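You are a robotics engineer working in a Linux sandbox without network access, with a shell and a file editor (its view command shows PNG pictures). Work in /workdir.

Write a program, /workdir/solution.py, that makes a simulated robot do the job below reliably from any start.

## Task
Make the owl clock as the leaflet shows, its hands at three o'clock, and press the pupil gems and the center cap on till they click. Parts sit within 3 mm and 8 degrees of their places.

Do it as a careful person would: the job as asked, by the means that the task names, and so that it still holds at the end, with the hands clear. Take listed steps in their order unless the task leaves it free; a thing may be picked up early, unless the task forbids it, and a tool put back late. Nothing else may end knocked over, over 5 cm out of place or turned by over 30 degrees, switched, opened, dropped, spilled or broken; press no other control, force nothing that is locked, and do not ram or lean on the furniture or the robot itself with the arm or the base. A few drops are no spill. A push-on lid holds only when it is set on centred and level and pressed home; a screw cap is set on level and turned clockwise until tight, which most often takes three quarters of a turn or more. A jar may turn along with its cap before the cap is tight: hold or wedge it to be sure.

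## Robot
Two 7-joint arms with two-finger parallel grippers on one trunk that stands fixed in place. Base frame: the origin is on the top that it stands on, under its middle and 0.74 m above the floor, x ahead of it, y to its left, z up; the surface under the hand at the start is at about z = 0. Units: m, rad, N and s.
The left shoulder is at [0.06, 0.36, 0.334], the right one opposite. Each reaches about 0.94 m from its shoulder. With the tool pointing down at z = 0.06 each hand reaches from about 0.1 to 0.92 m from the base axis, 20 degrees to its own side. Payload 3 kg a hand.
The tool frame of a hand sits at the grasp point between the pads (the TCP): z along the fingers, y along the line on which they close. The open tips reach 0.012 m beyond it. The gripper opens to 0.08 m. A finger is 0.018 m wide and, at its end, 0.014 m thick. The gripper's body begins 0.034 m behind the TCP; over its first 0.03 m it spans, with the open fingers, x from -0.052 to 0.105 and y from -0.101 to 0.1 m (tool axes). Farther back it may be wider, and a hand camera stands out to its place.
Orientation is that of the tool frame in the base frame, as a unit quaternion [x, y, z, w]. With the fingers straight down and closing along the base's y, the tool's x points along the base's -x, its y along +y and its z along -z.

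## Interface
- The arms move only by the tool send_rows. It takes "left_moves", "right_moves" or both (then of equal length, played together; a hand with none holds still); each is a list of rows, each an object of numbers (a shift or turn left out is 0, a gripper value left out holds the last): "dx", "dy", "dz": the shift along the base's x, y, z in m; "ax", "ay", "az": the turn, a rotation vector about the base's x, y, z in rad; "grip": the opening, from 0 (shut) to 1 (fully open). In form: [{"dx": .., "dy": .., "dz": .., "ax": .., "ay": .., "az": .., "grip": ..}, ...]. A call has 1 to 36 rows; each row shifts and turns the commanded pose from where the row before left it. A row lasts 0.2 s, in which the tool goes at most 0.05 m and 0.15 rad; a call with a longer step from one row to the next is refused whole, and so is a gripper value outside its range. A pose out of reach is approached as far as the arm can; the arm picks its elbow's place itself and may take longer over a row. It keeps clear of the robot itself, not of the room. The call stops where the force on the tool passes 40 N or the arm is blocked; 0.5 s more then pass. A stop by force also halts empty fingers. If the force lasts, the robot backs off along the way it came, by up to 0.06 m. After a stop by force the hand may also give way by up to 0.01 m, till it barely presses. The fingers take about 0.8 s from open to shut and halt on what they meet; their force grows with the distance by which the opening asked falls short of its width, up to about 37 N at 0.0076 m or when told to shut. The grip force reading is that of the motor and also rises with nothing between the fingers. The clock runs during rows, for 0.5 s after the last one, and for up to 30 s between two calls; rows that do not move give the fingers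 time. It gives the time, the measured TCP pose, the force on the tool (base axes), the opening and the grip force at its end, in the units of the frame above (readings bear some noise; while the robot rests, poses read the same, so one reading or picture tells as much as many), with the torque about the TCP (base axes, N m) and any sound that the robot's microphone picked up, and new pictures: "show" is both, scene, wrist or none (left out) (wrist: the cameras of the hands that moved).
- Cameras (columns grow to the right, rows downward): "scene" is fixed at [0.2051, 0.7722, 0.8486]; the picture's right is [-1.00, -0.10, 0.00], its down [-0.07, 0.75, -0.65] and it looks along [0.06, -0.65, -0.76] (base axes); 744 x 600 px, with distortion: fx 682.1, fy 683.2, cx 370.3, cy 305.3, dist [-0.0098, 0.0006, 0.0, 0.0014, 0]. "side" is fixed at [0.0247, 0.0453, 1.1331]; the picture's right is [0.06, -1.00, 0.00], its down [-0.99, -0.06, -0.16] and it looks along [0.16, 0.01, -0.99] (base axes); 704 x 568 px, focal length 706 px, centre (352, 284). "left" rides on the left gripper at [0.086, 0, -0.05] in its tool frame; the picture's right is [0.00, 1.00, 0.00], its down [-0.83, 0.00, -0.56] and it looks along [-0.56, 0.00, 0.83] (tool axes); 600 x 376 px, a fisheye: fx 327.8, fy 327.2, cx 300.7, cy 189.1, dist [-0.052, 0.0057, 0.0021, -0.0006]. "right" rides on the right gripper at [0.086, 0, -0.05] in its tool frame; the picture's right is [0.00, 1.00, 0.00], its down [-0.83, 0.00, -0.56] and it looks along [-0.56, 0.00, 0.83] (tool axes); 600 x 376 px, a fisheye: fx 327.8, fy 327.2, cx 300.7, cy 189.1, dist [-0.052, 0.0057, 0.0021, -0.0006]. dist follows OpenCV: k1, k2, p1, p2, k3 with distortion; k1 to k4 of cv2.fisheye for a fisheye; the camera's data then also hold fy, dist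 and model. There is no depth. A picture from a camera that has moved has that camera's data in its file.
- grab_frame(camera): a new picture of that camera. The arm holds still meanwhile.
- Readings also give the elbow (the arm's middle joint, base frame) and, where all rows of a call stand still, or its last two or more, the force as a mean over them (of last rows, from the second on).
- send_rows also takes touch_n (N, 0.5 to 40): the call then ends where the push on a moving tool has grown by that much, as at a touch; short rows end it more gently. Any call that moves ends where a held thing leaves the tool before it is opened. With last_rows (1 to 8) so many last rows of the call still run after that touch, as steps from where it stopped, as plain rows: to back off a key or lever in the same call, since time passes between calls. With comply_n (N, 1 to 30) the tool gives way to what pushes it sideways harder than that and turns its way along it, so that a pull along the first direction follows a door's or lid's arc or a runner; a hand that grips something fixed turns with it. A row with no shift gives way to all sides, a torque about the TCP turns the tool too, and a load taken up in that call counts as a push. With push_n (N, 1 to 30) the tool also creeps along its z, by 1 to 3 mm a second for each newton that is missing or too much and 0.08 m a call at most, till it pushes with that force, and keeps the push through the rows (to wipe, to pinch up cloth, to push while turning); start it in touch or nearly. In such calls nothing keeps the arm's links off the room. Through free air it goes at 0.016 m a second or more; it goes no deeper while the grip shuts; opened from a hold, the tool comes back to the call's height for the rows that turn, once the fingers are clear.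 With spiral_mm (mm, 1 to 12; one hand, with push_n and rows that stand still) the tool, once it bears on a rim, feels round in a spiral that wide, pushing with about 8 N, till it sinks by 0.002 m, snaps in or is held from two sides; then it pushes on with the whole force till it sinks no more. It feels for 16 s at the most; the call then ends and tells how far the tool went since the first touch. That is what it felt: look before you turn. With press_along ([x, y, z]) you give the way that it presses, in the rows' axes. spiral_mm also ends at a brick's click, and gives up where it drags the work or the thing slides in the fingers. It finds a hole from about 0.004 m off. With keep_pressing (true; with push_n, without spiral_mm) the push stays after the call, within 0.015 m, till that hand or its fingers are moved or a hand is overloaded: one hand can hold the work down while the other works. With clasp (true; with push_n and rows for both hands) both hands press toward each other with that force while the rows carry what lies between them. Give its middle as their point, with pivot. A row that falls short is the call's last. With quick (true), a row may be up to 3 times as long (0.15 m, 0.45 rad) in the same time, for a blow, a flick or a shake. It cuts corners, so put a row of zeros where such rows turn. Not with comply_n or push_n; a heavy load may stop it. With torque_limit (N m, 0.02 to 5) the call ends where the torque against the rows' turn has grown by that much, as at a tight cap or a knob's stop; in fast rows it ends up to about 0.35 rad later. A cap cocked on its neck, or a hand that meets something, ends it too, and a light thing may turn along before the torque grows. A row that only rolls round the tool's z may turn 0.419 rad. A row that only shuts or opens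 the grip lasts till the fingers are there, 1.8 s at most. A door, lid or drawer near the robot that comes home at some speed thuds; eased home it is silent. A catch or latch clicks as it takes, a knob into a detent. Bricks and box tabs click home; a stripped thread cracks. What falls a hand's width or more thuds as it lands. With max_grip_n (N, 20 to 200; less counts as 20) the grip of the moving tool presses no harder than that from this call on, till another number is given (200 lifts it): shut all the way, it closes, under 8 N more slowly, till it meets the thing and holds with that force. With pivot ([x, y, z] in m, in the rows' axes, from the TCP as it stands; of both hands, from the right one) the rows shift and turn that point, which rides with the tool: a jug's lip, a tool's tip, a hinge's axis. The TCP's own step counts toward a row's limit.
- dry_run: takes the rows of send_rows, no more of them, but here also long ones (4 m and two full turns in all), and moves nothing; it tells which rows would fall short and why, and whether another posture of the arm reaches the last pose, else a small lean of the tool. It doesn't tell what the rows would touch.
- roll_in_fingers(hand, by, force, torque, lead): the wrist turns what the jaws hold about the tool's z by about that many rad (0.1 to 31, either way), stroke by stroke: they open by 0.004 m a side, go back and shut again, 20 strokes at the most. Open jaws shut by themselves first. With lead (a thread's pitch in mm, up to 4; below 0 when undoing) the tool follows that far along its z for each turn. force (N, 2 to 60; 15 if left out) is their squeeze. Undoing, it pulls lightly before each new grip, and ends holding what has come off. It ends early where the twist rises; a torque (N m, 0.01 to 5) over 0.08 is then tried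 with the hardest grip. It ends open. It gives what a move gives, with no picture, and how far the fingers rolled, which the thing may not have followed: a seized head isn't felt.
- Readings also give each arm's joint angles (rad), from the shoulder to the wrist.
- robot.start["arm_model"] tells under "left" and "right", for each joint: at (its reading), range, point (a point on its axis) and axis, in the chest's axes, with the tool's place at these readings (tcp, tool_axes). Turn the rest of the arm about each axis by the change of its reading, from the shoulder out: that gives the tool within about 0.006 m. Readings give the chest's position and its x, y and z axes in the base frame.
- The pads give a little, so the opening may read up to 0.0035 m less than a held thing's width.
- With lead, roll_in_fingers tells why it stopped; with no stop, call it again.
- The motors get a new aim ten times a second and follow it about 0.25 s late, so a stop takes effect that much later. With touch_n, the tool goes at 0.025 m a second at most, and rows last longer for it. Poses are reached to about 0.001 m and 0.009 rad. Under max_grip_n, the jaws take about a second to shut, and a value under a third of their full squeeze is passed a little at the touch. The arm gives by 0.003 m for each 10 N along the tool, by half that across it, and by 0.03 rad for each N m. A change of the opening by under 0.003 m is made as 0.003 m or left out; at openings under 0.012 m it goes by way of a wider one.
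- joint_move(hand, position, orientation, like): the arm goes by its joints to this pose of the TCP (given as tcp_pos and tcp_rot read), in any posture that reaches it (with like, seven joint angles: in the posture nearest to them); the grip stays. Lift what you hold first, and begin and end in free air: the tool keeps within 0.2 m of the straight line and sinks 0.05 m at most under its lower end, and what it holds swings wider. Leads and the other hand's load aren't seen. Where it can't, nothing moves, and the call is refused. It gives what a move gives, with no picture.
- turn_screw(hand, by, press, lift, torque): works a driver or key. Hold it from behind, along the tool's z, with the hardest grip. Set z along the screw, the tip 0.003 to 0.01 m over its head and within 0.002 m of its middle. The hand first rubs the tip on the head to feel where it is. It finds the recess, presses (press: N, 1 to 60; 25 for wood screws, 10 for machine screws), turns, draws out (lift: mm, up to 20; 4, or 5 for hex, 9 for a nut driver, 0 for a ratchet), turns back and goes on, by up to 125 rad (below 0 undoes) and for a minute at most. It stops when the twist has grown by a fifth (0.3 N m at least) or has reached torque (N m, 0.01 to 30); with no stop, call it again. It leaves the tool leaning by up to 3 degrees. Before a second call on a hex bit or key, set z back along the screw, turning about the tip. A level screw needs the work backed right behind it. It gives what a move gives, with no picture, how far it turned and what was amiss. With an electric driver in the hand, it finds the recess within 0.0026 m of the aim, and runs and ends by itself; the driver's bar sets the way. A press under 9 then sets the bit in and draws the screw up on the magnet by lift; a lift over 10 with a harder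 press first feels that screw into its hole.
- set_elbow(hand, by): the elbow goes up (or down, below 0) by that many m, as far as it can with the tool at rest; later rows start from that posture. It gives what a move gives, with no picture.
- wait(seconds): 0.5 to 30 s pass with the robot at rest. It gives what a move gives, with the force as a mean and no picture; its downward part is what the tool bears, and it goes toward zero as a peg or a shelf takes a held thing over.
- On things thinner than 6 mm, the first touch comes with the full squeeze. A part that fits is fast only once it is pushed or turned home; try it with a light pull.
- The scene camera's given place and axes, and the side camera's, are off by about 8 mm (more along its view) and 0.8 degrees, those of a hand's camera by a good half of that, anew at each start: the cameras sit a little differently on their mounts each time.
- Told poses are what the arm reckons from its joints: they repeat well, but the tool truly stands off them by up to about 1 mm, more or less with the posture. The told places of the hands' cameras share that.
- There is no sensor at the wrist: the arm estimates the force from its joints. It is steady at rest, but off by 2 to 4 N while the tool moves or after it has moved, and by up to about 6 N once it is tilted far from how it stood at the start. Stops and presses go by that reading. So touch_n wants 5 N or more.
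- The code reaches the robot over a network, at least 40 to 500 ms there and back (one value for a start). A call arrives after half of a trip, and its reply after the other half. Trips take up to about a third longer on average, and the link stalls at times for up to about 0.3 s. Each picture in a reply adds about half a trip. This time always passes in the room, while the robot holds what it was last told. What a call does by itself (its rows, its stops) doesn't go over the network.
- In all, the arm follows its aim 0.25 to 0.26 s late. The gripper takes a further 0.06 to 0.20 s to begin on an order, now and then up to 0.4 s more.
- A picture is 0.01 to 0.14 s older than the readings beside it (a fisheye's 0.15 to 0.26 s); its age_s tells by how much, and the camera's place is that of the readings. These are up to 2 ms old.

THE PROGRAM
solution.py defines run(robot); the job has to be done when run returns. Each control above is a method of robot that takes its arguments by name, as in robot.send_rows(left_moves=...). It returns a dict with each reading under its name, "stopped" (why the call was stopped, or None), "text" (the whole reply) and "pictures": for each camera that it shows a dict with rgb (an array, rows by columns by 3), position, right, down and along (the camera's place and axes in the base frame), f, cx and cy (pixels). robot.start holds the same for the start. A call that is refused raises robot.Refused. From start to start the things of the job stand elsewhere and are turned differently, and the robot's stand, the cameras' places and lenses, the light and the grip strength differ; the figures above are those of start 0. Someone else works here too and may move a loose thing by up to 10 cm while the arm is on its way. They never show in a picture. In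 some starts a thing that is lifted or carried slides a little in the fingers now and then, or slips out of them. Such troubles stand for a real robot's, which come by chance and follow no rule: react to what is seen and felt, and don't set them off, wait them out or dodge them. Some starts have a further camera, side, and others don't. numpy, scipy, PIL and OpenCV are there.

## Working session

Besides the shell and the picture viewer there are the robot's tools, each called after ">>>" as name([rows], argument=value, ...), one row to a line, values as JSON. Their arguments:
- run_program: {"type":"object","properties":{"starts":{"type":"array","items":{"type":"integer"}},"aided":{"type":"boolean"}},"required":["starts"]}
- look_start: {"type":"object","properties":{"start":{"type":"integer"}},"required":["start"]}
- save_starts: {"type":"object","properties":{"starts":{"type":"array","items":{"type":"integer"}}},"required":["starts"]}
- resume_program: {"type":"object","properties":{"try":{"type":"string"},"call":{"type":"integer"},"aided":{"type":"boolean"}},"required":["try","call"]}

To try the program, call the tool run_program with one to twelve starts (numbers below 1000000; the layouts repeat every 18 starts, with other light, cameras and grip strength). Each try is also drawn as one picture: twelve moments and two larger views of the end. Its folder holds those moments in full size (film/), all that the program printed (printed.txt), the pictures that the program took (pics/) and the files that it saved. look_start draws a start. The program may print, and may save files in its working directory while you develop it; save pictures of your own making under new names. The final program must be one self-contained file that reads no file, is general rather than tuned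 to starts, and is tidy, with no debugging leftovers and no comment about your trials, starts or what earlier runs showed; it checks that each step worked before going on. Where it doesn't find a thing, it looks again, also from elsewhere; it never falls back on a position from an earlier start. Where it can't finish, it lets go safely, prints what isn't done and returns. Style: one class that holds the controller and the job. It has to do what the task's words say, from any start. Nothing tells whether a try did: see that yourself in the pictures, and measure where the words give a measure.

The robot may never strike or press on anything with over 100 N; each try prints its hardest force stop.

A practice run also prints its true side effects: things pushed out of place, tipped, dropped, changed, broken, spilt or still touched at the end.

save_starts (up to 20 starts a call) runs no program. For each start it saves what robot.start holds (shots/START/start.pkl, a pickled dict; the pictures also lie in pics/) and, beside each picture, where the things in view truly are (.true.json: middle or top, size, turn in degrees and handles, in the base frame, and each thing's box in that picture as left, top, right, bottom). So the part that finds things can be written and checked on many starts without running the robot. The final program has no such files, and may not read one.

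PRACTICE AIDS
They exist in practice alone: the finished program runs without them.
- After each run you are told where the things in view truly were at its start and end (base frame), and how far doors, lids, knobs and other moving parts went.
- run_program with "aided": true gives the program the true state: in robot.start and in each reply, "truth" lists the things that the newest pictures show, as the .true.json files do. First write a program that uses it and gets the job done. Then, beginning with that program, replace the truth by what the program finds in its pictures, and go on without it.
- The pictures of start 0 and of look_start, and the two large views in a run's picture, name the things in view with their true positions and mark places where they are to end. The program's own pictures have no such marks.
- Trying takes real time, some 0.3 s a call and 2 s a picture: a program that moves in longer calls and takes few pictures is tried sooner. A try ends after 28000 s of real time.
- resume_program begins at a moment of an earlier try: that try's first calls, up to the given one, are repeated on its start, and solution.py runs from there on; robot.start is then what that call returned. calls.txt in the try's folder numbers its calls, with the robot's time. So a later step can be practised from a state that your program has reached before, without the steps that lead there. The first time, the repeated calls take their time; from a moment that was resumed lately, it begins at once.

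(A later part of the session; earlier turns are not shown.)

>>> run_program(starts=[176,177,178,179,180,185,186,192,195,199])

```text
start 176: the program ran to its end; ended at 829 s after 679 calls; force stops 0; side effects: none; picture: runs/051_start176/film.png
truly, at the start (base frame, m): owl clock body middle [0.325, 0.08, 0.036], turned -90.0 degrees; owl wing middle [0.418, 0.35, 0.014], turned -46.0 degrees; yellow eye disc middle [0.394, -0.128, 0.014], turned -59.0 degrees; owl foot middle [0.157, 0.069, 0.01], turned 102.0 degrees; owl wing middle [0.311, -0.249, 0.014], turned 151.0 degrees; teal eye disc middle [0.44, 0.226, 0.014], turned 10.0 degrees; owl foot middle [0.156, 0.206, 0.01], turned -77.0 degrees; owl beak middle [0.319, -0.071, 0.014], turned -70.0 degrees; hour hand middle [0.257, -0.056, 0.014], turned -104.0 degrees; minute hand middle [0.104, -0.054, 0.005], turned 65.0 degrees; pupil gem middle [0.287, 0.217, 0.016], turned 31.0 degrees; pupil gem middle [0.31, 0.28, 0.016], turned -90.0 degrees; center cap middle [0.32, -0.125, 0.016], turned -90.0 degrees; owl clock leaflet middle [0.595, 0.08, 0.133], turned -90.0 degrees; beige project board middle [0.325, 0.08, 0.005], turned -90.0 degrees
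truly, at the end (base frame, m): owl clock body middle [0.325, 0.079, 0.036], turned -90.0 degrees; owl wing middle [0.299, 0.154, 0.039], turned -92.0 degrees; yellow eye disc middle [0.399, 0.114, 0.039], turned -103.0 degrees; owl foot middle [0.213, 0.108, 0.039], turned -90.0 degrees; owl wing middle [0.3, 0.004, 0.039], turned -87.0 degrees; teal eye disc middle [0.4, 0.046, 0.039], turned -54.0 degrees; owl foot middle [0.214, 0.049, 0.039], turned -90.0 degrees; owl beak middle [0.361, 0.08, 0.039], turned -90.0 degrees; hour hand middle [0.29, 0.068, 0.04], turned -180.0 degrees; minute hand middle [0.307, 0.079, 0.049], turned -89.0 degrees; pupil gem middle [0.399, 0.114, 0.05], turned -27.0 degrees; pupil gem middle [0.399, 0.046, 0.05], turned -21.0 degrees; center cap middle [0.29, 0.079, 0.061], turned -36.0 degrees
The owl clock is made.

start 177: the program ran to its end; ended at 909 s after 693 calls; force stops 0; side effects: none; picture: runs/051_start177/film.png
truly, at the start (base frame, m): owl clock body middle [0.325, 0.08, 0.036], turned -90.0 degrees; owl wing middle [0.42, 0.359, 0.014], turned -17.0 degrees; yellow eye disc middle [0.442, -0.082, 0.014], turned -137.0 degrees; owl foot middle [0.253, 0.346, 0.014], turned -94.0 degrees; owl wing middle [0.402, -0.236, 0.014], turned 37.0 degrees; teal eye disc middle [0.373, 0.219, 0.014], turned -72.0 degrees; owl foot middle [0.047, 0.22, 0.005], turned 69.0 degrees; owl beak middle [0.357, -0.064, 0.014], turned -115.0 degrees; hour hand middle [0.236, -0.07, 0.014], turned -90.0 degrees; minute hand middle [0.167, -0.1, 0.014], turned 134.0 degrees; pupil gem middle [0.284, 0.23, 0.016], turned 180.0 degrees; pupil gem middle [0.31, 0.28, 0.016], turned -90.0 degrees; center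 cap middle [0.32, -0.125, 0.016], turned -90.0 degrees; owl clock leaflet middle [0.603, 0.07, 0.133], turned -90.0 degrees; beige project board middle [0.325, 0.08, 0.005], turned -90.0 degrees
truly, at the end (base frame, m): owl clock body middle [0.324, 0.08, 0.036], turned -90.0 degrees; owl wing middle [0.299, 0.156, 0.039], turned -92.0 degrees; yellow eye disc middle [0.398, 0.115, 0.039], turned -166.0 degrees; owl foot middle [0.212, 0.051, 0.039], turned -90.0 degrees; owl wing middle [0.3, 0.006, 0.039], turned -88.0 degrees; teal eye disc middle [0.398, 0.047, 0.039], turned 168.0 degrees; owl foot middle [0.212, 0.111, 0.039], turned -90.0 degrees; owl beak middle [0.36, 0.081, 0.039], turned -89.0 degrees; hour hand middle [0.289, 0.07, 0.04], turned 179.0 degrees; minute hand middle [0.307, 0.081, 0.049], turned -89.0 degrees; pupil gem middle [0.398, 0.115, 0.05], turned 87.0 degrees; pupil gem middle [0.398, 0.047, 0.05], turned -15.0 degrees; center cap middle [0.289, 0.081, 0.061], turned -50.0 degrees
The owl clock is made.

start 178: the program ran to its end; ended at 864 s after 578 calls; force stops 0; side effects: none; picture: runs/051_start178/film.png
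truly, at the start (base frame, m): owl clock body middle [0.325, -0.07, 0.036], turned -90.0 degrees; owl wing middle [0.315, 0.242, 0.014], turned -119.0 degrees; yellow eye disc middle [0.4, -0.245, 0.014], turned -90.0 degrees; owl foot middle [0.253, 0.096, 0.014], turned -118.0 degrees; owl wing middle [0.416, -0.326, 0.014], turned -85.0 degrees; teal eye disc middle [0.383, 0.134, 0.014], turned -12.0 degrees; owl foot middle [0.182, 0.235, 0.014], turned -5.0 degrees; owl beak middle [0.343, -0.216, 0.014], turned -93.0 degrees; hour hand middle [0.264, -0.213, 0.014], turned 0.0 degrees; minute hand middle [0.21, -0.322, 0.014], turned -48.0 degrees; pupil gem middle [0.31, 0.075, 0.016], turned -90.0 degrees; pupil gem middle [0.295, 0.113, 0.016], turned 1.0 degrees; center cap middle [0.32, -0.275, 0.016], turned -90.0 degrees; owl clock leaflet middle [0.595, -0.07, 0.133], turned -90.0 degrees; beige project board middle [0.325, -0.07, 0.005], turned -90.0 degrees
truly, at the end (base frame, m): owl clock body middle [0.327, -0.073, 0.036], turned -91.0 degrees; owl wing middle [0.303, 0.003, 0.039], turned -93.0 degrees; yellow eye disc middle [0.402, -0.04, 0.039], turned -26.0 degrees; owl foot middle [0.216, -0.042, 0.039], turned -91.0 degrees; owl wing middle [0.302, -0.148, 0.039], turned -89.0 degrees; teal eye disc middle [0.401, -0.108, 0.039], turned 1.0 degrees; owl foot middle [0.216, -0.102, 0.039], turned -91.0 degrees; owl beak middle [0.364, -0.073, 0.039], turned -91.0 degrees; hour hand middle [0.292, -0.083, 0.04], turned 178.0 degrees; minute hand middle [0.31, -0.072, 0.049], turned -91.0 degrees; pupil gem middle [0.402, -0.04, 0.05], turned -45.0 degrees; pupil gem middle [0.401, -0.108, 0.05], turned -48.0 degrees; center cap middle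 [0.292, -0.072, 0.061], turned 45.0 degrees
The owl clock is made.

start 179: the program ran to its end; ended at 826 s after 653 calls; force stops 0; side effects: none; picture: runs/051_start179/film.png
truly, at the start (base frame, m): owl clock body middle [0.325, 0.08, 0.036], turned -90.0 degrees; owl wing middle [0.359, 0.411, 0.013], turned 13.0 degrees; yellow eye disc middle [0.431, -0.114, 0.014], turned -14.0 degrees; owl foot middle [0.082, 0.186, 0.005], turned 98.0 degrees; owl wing middle [0.384, -0.218, 0.014], turned -62.0 degrees; teal eye disc middle [0.4, 0.255, 0.014], turned -90.0 degrees; owl foot middle [0.251, 0.33, 0.014], turned -52.0 degrees; owl beak middle [0.319, -0.07, 0.014], turned -70.0 degrees; hour hand middle [0.229, -0.076, 0.014], turned -21.0 degrees; minute hand middle [0.279, -0.269, 0.006], turned 170.0 degrees; pupil gem middle [0.31, 0.225, 0.016], turned -90.0 degrees; pupil gem middle [0.31, 0.28, 0.016], turned -90.0 degrees; center cap middle [0.32, -0.125, 0.016], turned -90.0 degrees; owl clock leaflet middle [0.595, 0.08, 0.133], turned -90.0 degrees; beige project board middle [0.325, 0.08, 0.005], turned -90.0 degrees
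truly, at the end (base frame, m): owl clock body middle [0.326, 0.079, 0.036], turned -90.0 degrees; owl wing middle [0.301, 0.155, 0.039], turned -92.0 degrees; yellow eye disc middle [0.401, 0.112, 0.039], turned 1.0 degrees; owl foot middle [0.215, 0.109, 0.039], turned -90.0 degrees; owl wing middle [0.301, 0.004, 0.039], turned -88.0 degrees; teal eye disc middle [0.4, 0.044, 0.039], turned 170.0 degrees; owl foot middle [0.215, 0.05, 0.039], turned -90.0 degrees; owl beak middle [0.362, 0.079, 0.039], turned -90.0 degrees; hour hand middle [0.292, 0.069, 0.04], turned 179.0 degrees; minute hand middle [0.308, 0.079, 0.049], turned -91.0 degrees; pupil gem middle [0.4, 0.113, 0.05], turned -162.0 degrees; pupil gem middle [0.4, 0.045, 0.05], turned 1.0 degrees; center cap middle [0.291, 0.079, 0.061], turned -21.0 degrees
The owl clock is made.

start 180: the program ran to its end; ended at 841 s after 583 calls; force stops 0; side effects: none; picture: runs/051_start180/film.png
truly, at the start (base frame, m): owl clock body middle [0.325, 0.08, 0.036], turned -90.0 degrees; owl wing middle [0.367, 0.422, 0.01], turned 105.0 degrees; yellow eye disc middle [0.408, -0.059, 0.014], turned -165.0 degrees; owl foot middle [0.124, -0.021, 0.005], turned 88.0 degrees; owl wing middle [0.456, -0.223, 0.014], turned -15.0 degrees; teal eye disc middle [0.428, 0.293, 0.014], turned -19.0 degrees; owl foot middle [0.132, 0.124, 0.005], turned 154.0 degrees; owl beak middle [0.319, -0.07, 0.014], turned -70.0 degrees; hour hand middle [0.199, -0.05, 0.014], turned -7.0 degrees; minute hand middle [0.223, -0.159, 0.014], turned 8.0 degrees; pupil gem middle [0.31, 0.225, 0.016], turned -90.0 degrees; pupil gem middle [0.289, 0.262, 0.016], turned -166.0 degrees; center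 cap middle [0.372, -0.124, 0.016], turned 48.0 degrees; owl clock leaflet middle [0.595, 0.08, 0.133], turned -90.0 degrees; beige project board middle [0.325, 0.08, 0.005], turned -90.0 degrees
truly, at the end (base frame, m): owl clock body middle [0.325, 0.083, 0.036], turned -89.0 degrees; owl wing middle [0.299, 0.158, 0.039], turned -91.0 degrees; yellow eye disc middle [0.398, 0.119, 0.039], turned 154.0 degrees; owl foot middle [0.214, 0.052, 0.039], turned -88.0 degrees; owl wing middle [0.301, 0.007, 0.039], turned -87.0 degrees; teal eye disc middle [0.399, 0.051, 0.039], turned -106.0 degrees; owl foot middle [0.214, 0.111, 0.039], turned -89.0 degrees; owl beak middle [0.361, 0.084, 0.039], turned -89.0 degrees; hour hand middle [0.29, 0.073, 0.04], turned -177.0 degrees; minute hand middle [0.307, 0.083, 0.049], turned -89.0 degrees; pupil gem middle [0.399, 0.119, 0.05], turned -159.0 degrees; pupil gem middle [0.4, 0.051, 0.05], turned 19.0 degrees; center cap middle [0.29, 0.083, 0.061], turned 124.0 degrees
The owl clock is made.

start 185: the program ran to its end; ended at 1369 s after 948 calls; force stops 0; side effects: none; picture: runs/051_start185/film.png
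truly, at the start (base frame, m): owl clock body middle [0.325, 0.08, 0.036], turned -90.0 degrees; owl wing middle [0.439, 0.335, 0.014], turned 89.0 degrees; yellow eye disc middle [0.429, -0.072, 0.014], turned 125.0 degrees; owl foot middle [0.035, 0.223, 0.005], turned -54.0 degrees; owl wing middle [0.377, -0.233, 0.014], turned -157.0 degrees; teal eye disc middle [0.424, 0.256, 0.014], turned -7.0 degrees; owl foot middle [0.138, 0.24, 0.005], turned -41.0 degrees; owl beak middle [0.362, -0.115, 0.014], turned 178.0 degrees; hour hand middle [0.178, -0.049, 0.014], turned 102.0 degrees; minute hand middle [0.153, -0.135, 0.01], turned 50.0 degrees; pupil gem middle [0.31, 0.225, 0.016], turned -90.0 degrees; pupil gem middle [0.272, 0.269, 0.016], turned 77.0 degrees; center cap middle [0.32, -0.125, 0.016], turned -90.0 degrees; owl clock leaflet middle [0.596, 0.064, 0.133], turned -90.0 degrees; beige project board middle [0.325, 0.08, 0.005], turned -90.0 degrees
truly, at the end (base frame, m): owl clock body middle [0.325, 0.078, 0.036], turned -90.0 degrees; owl wing middle [0.3, 0.154, 0.039], turned -92.0 degrees; yellow eye disc middle [0.399, 0.113, 0.039], turned 166.0 degrees; owl foot middle [0.214, 0.048, 0.039], turned -90.0 degrees; owl wing middle [0.3, 0.004, 0.039], turned -88.0 degrees; teal eye disc middle [0.4, 0.045, 0.039], turned -90.0 degrees; owl foot middle [0.214, 0.108, 0.039], turned -91.0 degrees; owl beak middle [0.361, 0.079, 0.039], turned -90.0 degrees; hour hand middle [0.29, 0.068, 0.04], turned -180.0 degrees; minute hand middle [0.307, 0.079, 0.049], turned -90.0 degrees; pupil gem middle [0.399, 0.113, 0.05], turned -167.0 degrees; pupil gem middle [0.399, 0.045, 0.05], turned 113.0 degrees; center cap middle [0.29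, 0.079, 0.061], turned -8.0 degrees
The owl clock is made.

start 186: the program ran to its end; ended at 1066 s after 732 calls; force stops 0; side effects: none; picture: runs/051_start186/film.png
truly, at the start (base frame, m): owl clock body middle [0.325, -0.02, 0.036], turned -90.0 degrees; owl wing middle [0.337, 0.29, 0.014], turned 0.0 degrees; yellow eye disc middle [0.435, -0.222, 0.014], turned -13.0 degrees; owl foot middle [0.247, 0.315, 0.012], turned -162.0 degrees; owl wing middle [0.416, -0.35, 0.014], turned -26.0 degrees; teal eye disc middle [0.405, 0.186, 0.014], turned 83.0 degrees; owl foot middle [0.174, 0.247, 0.014], turned 30.0 degrees; owl beak middle [0.319, -0.171, 0.014], turned -70.0 degrees; hour hand middle [0.127, -0.138, 0.005], turned -124.0 degrees; minute hand middle [0.08, -0.247, 0.005], turned 117.0 degrees; pupil gem middle [0.305, 0.099, 0.016], turned -19.0 degrees; pupil gem middle [0.274, 0.159, 0.016], turned 126.0 degrees; center cap middle [0.336, -0.233, 0.016], turned -49.0 degrees; owl clock leaflet middle [0.595, -0.02, 0.133], turned -90.0 degrees; beige project board middle [0.325, -0.02, 0.005], turned -90.0 degrees
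truly, at the end (base frame, m): owl clock body middle [0.322, -0.02, 0.036], turned -88.0 degrees; owl wing middle [0.295, 0.055, 0.039], turned -91.0 degrees; yellow eye disc middle [0.395, 0.017, 0.039], turned 17.0 degrees; owl foot middle [0.211, -0.052, 0.039], turned -89.0 degrees; owl wing middle [0.299, -0.095, 0.039], turned -86.0 degrees; teal eye disc middle [0.397, -0.051, 0.039], turned 118.0 degrees; owl foot middle [0.21, 0.008, 0.039], turned -88.0 degrees; owl beak middle [0.359, -0.018, 0.039], turned -88.0 degrees; hour hand middle [0.287, -0.031, 0.04], turned -178.0 degrees; minute hand middle [0.304, -0.02, 0.049], turned -88.0 degrees; pupil gem middle [0.395, 0.017, 0.05], turned 38.0 degrees; pupil gem middle [0.397, -0.051, 0.05], turned 71.0 degrees; center cap middle [0.287, -0.02, 0.061], turned -7.0 degrees
The owl clock is made.

start 192: the program ran to its end; ended at 834 s after 623 calls; force stops 0; side effects: none; picture: runs/051_start192/film.png
truly, at the start (base frame, m): owl clock body middle [0.325, 0.18, 0.036], turned -90.0 degrees; owl wing middle [0.343, 0.457, 0.014], turned 89.0 degrees; yellow eye disc middle [0.442, 0.022, 0.014], turned -32.0 degrees; owl foot middle [0.112, 0.073, 0.005], turned 98.0 degrees; owl wing middle [0.401, -0.138, 0.014], turned 139.0 degrees; teal eye disc middle [0.437, 0.353, 0.014], turned -149.0 degrees; owl foot middle [0.166, 0.177, 0.014], turned -125.0 degrees; owl beak middle [0.319, 0.029, 0.014], turned -70.0 degrees; hour hand middle [0.204, 0.025, 0.014], turned -120.0 degrees; minute hand middle [0.162, -0.063, 0.014], turned 19.0 degrees; pupil gem middle [0.273, 0.363, 0.016], turned -56.0 degrees; pupil gem middle [0.31, 0.38, 0.016], turned -90.0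 degrees; center cap middle [0.32, -0.025, 0.016], turned -90.0 degrees; owl clock leaflet middle [0.595, 0.18, 0.133], turned -90.0 degrees; beige project board middle [0.325, 0.18, 0.005], turned -90.0 degrees
truly, at the end (base frame, m): owl clock body middle [0.372, 0.23, 0.036], turned -88.0 degrees; owl wing middle [0.345, 0.304, 0.039], turned -90.0 degrees; yellow eye disc middle [0.446, 0.266, 0.039], turned -61.0 degrees; owl foot middle [0.261, 0.197, 0.039], turned -88.0 degrees; owl wing middle [0.349, 0.154, 0.039], turned -86.0 degrees; teal eye disc middle [0.448, 0.198, 0.039], turned -155.0 degrees; owl foot middle [0.26, 0.257, 0.039], turned -89.0 degrees; owl beak middle [0.408, 0.231, 0.039], turned -88.0 degrees; hour hand middle [0.338, 0.218, 0.04], turned -178.0 degrees; minute hand middle [0.163, -0.063, 0.014], turned 19.0 degrees; pupil gem middle [0.447, 0.198, 0.05], turned -32.0 degrees; pupil gem middle [0.445, 0.266, 0.05], turned 23.0 degrees; center cap middle [0.32, -0.025, 0.016], turned -90.0 degrees
Not done: minute hand, cap

start 195: the program ran to its end; ended at 857 s after 628 calls; force stops 0; side effects: none; picture: runs/051_start195/film.png
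truly, at the start (base frame, m): owl clock body middle [0.325, 0.08, 0.036], turned -90.0 degrees; owl wing middle [0.42, 0.359, 0.014], turned -17.0 degrees; yellow eye disc middle [0.442, -0.082, 0.014], turned -137.0 degrees; owl foot middle [0.253, 0.346, 0.014], turned -94.0 degrees; owl wing middle [0.402, -0.236, 0.014], turned 37.0 degrees; teal eye disc middle [0.373, 0.219, 0.014], turned -72.0 degrees; owl foot middle [0.047, 0.22, 0.005], turned 69.0 degrees; owl beak middle [0.357, -0.064, 0.014], turned -115.0 degrees; hour hand middle [0.236, -0.07, 0.014], turned -90.0 degrees; minute hand middle [0.166, -0.1, 0.014], turned 134.0 degrees; pupil gem middle [0.284, 0.23, 0.016], turned 180.0 degrees; pupil gem middle [0.31, 0.28, 0.016], turned -90.0 degrees; center cap middle [0.32, -0.125, 0.016], turned -90.0 degrees; owl clock leaflet middle [0.603, 0.07, 0.133], turned -90.0 degrees; beige project board middle [0.325, 0.08, 0.005], turned -90.0 degrees
truly, at the end (base frame, m): owl clock body middle [0.323, 0.079, 0.036], turned -90.0 degrees; owl wing middle [0.299, 0.155, 0.039], turned -92.0 degrees; yellow eye disc middle [0.398, 0.113, 0.039], turned -165.0 degrees; owl foot middle [0.212, 0.111, 0.039], turned -90.0 degrees; owl wing middle [0.299, 0.004, 0.039], turned -88.0 degrees; teal eye disc middle [0.397, 0.044, 0.039], turned -165.0 degrees; owl foot middle [0.212, 0.05, 0.039], turned -90.0 degrees; owl beak middle [0.36, 0.08, 0.039], turned -90.0 degrees; hour hand middle [0.289, 0.069, 0.04], turned 179.0 degrees; minute hand middle [0.306, 0.08, 0.049], turned -90.0 degrees; pupil gem middle [0.398, 0.113, 0.05], turned 125.0 degrees; pupil gem middle [0.398, 0.045, 0.05], turned 7.0 degrees; center cap middle [0.289,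 0.08, 0.061], turned 9.0 degrees
The owl clock is made.

start 199: the program ran to its end; ended at 1008 s after 654 calls; force stops 0; side effects: none; picture: runs/051_start199/film.png
truly, at the start (base frame, m): owl clock body middle [0.325, -0.02, 0.036], turned -90.0 degrees; owl wing middle [0.297, 0.234, 0.014], turned 104.0 degrees; yellow eye disc middle [0.4, -0.195, 0.014], turned -90.0 degrees; owl foot middle [0.127, 0.018, 0.005], turned 95.0 degrees; owl wing middle [0.379, -0.282, 0.014], turned -105.0 degrees; teal eye disc middle [0.4, 0.155, 0.014], turned -90.0 degrees; owl foot middle [0.188, 0.272, 0.014], turned -166.0 degrees; owl beak middle [0.319, -0.171, 0.014], turned -70.0 degrees; hour hand middle [0.153, -0.195, 0.006], turned 85.0 degrees; minute hand middle [0.254, -0.289, 0.014], turned -172.0 degrees; pupil gem middle [0.31, 0.125, 0.016], turned -90.0 degrees; pupil gem middle [0.273, 0.148, 0.016], turned 120.0 degrees; center cap middle [0.348, -0.212, 0.016], turned -173.0 degrees; owl clock leaflet middle [0.595, -0.02, 0.133], turned -90.0 degrees; beige project board middle [0.325, -0.02, 0.005], turned -90.0 degrees
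truly, at the end (base frame, m): owl clock body middle [0.325, -0.022, 0.036], turned -90.0 degrees; owl wing middle [0.3, 0.054, 0.039], turned -92.0 degrees; yellow eye disc middle [0.399, 0.013, 0.039], turned -38.0 degrees; owl foot middle [0.214, 0.008, 0.039], turned -90.0 degrees; owl wing middle [0.3, -0.097, 0.039], turned -88.0 degrees; teal eye disc middle [0.399, -0.056, 0.039], turned -70.0 degrees; owl foot middle [0.213, -0.051, 0.039], turned -90.0 degrees; owl beak middle [0.361, -0.022, 0.039], turned -90.0 degrees; hour hand middle [0.289, -0.032, 0.04], turned 180.0 degrees; minute hand middle [0.307, -0.022, 0.049], turned -91.0 degrees; pupil gem middle [0.399, 0.012, 0.05], turned -150.0 degrees; pupil gem middle [0.399, -0.056, 0.05], turned 68.0 degrees; center cap middle [0.29, -0.022, 0.061], turned -108.0 degrees
The owl clock is made.
```

```bash
cd /workdir; cmp solution.py /tmp/solution_049.py && echo same; r=runs/051_start192; rm -f /tmp/v/a.png; python3 - <<'EOF'
import glob,json,cv2,numpy as np
F=sorted(glob.glob('/workdir/runs/051_start192/pics/*.png'))
F=[f for f in F if not f.split('/')[-1].startswith('000')]
print(len(F)); ims=[]
for f in F[-24:]:
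    im=cv2.resize(cv2.imread(f),(255,160),interpolation=cv2.INTER_AREA); im=(255*(im/255)**0.7).astype(np.uint8)
    cv2.putText(im,f.split('/')[-1][:5],(2,14),0,0.5,(0,255,0),1); ims.append(im)
cv2.imwrite('/tmp/v/a.png',np.vstack([np.hstack(ims[i:i+4]) for i in range(0,24,4)]))
EOF
```

```text
same
152
```

View /tmp/v/a.png

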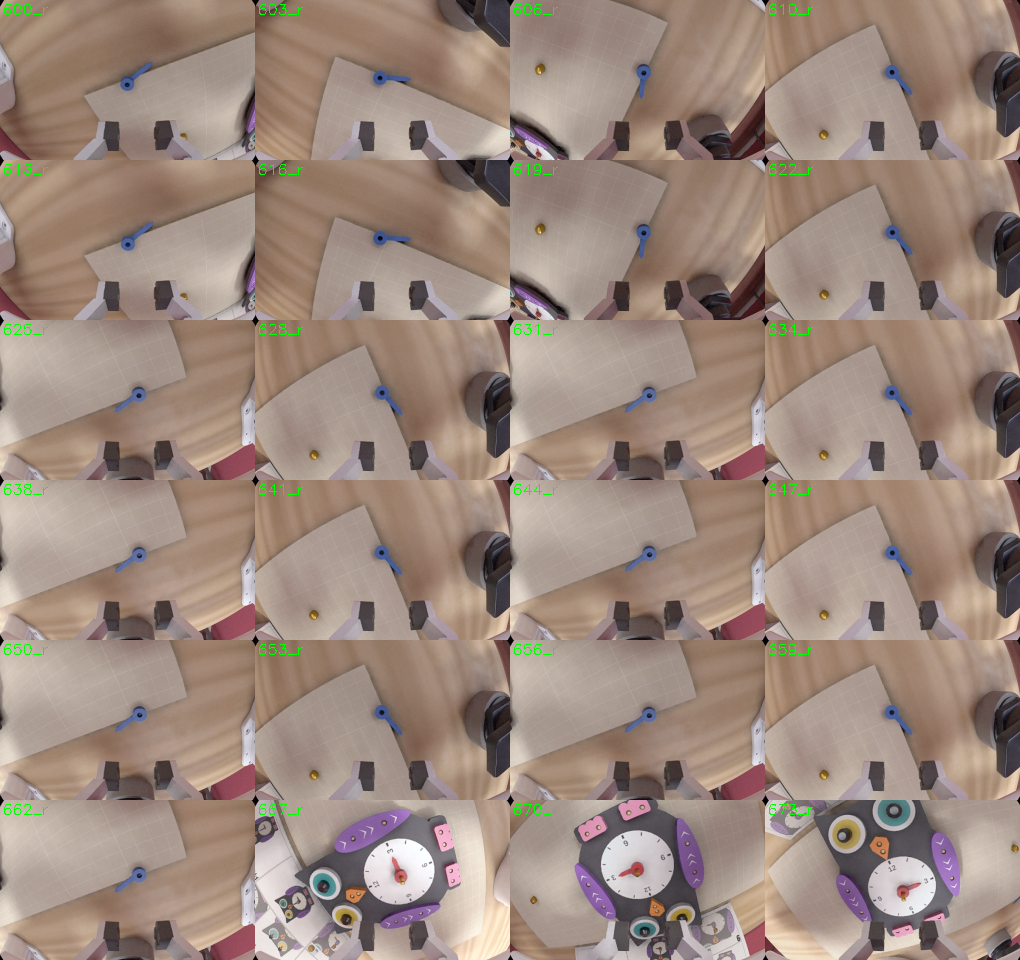

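```bash
cd /workdir && ls && wc -l src/*.py dev/*.py && ls runs/051_start192 && ls runs/051_start192/pics | wc -l
```

```text
base.py
build.sh
dev
kin.py
lib.py
pics
runs
shots
solution.py
src
start0
    68 src/10_head.py
    27 src/30_class.py
    39 src/40_geom.py
   121 src/45_shape.py
   148 src/50_arm.py
   114 src/60_move.py
   183 src/70_see.py
   229 src/75_find.py
   200 src/80_plan.py
   159 src/82_look.py
   300 src/85_job.py
     4 src/99_run.py
    57 dev/cal.py
    38 dev/drop.py
    50 dev/dv.py
     8 dev/ed.py
    41 dev/g1.py
    63 dev/log.py
    27 dev/margin.py
    26 dev/mk_small.py
    16 dev/own.py
    20 dev/parts_view.py
    33 dev/peg.py
    30 dev/resume.py
    27 dev/shape_owl.py
    14 dev/shape_owl2.py
    65 dev/shape_parts.py
    16 dev/shape_parts2.py
    26 dev/shapefit.py
    35 dev/slip.py
    12 dev/t_cal.py
    28 dev/t_col.py
    40 dev/t_cue.py
    15 dev/t_drop.py
    15 dev/t_fell.py
    21 dev/t_find.py
    21 dev/t_grip.py
    11 dev/t_hard.py
    16 dev/t_margin.py
    22 dev/t_margin2.py
    25 dev/t_moved.py
    33 dev/t_plan.py
    18 dev/t_rec.py
    26 dev/t_slide.py
    20 dev/t_small.py
    24 dev/wrap.py
  2531 total
calls.txt
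film
film.png
pics
printed.txt
solution.py
312
```

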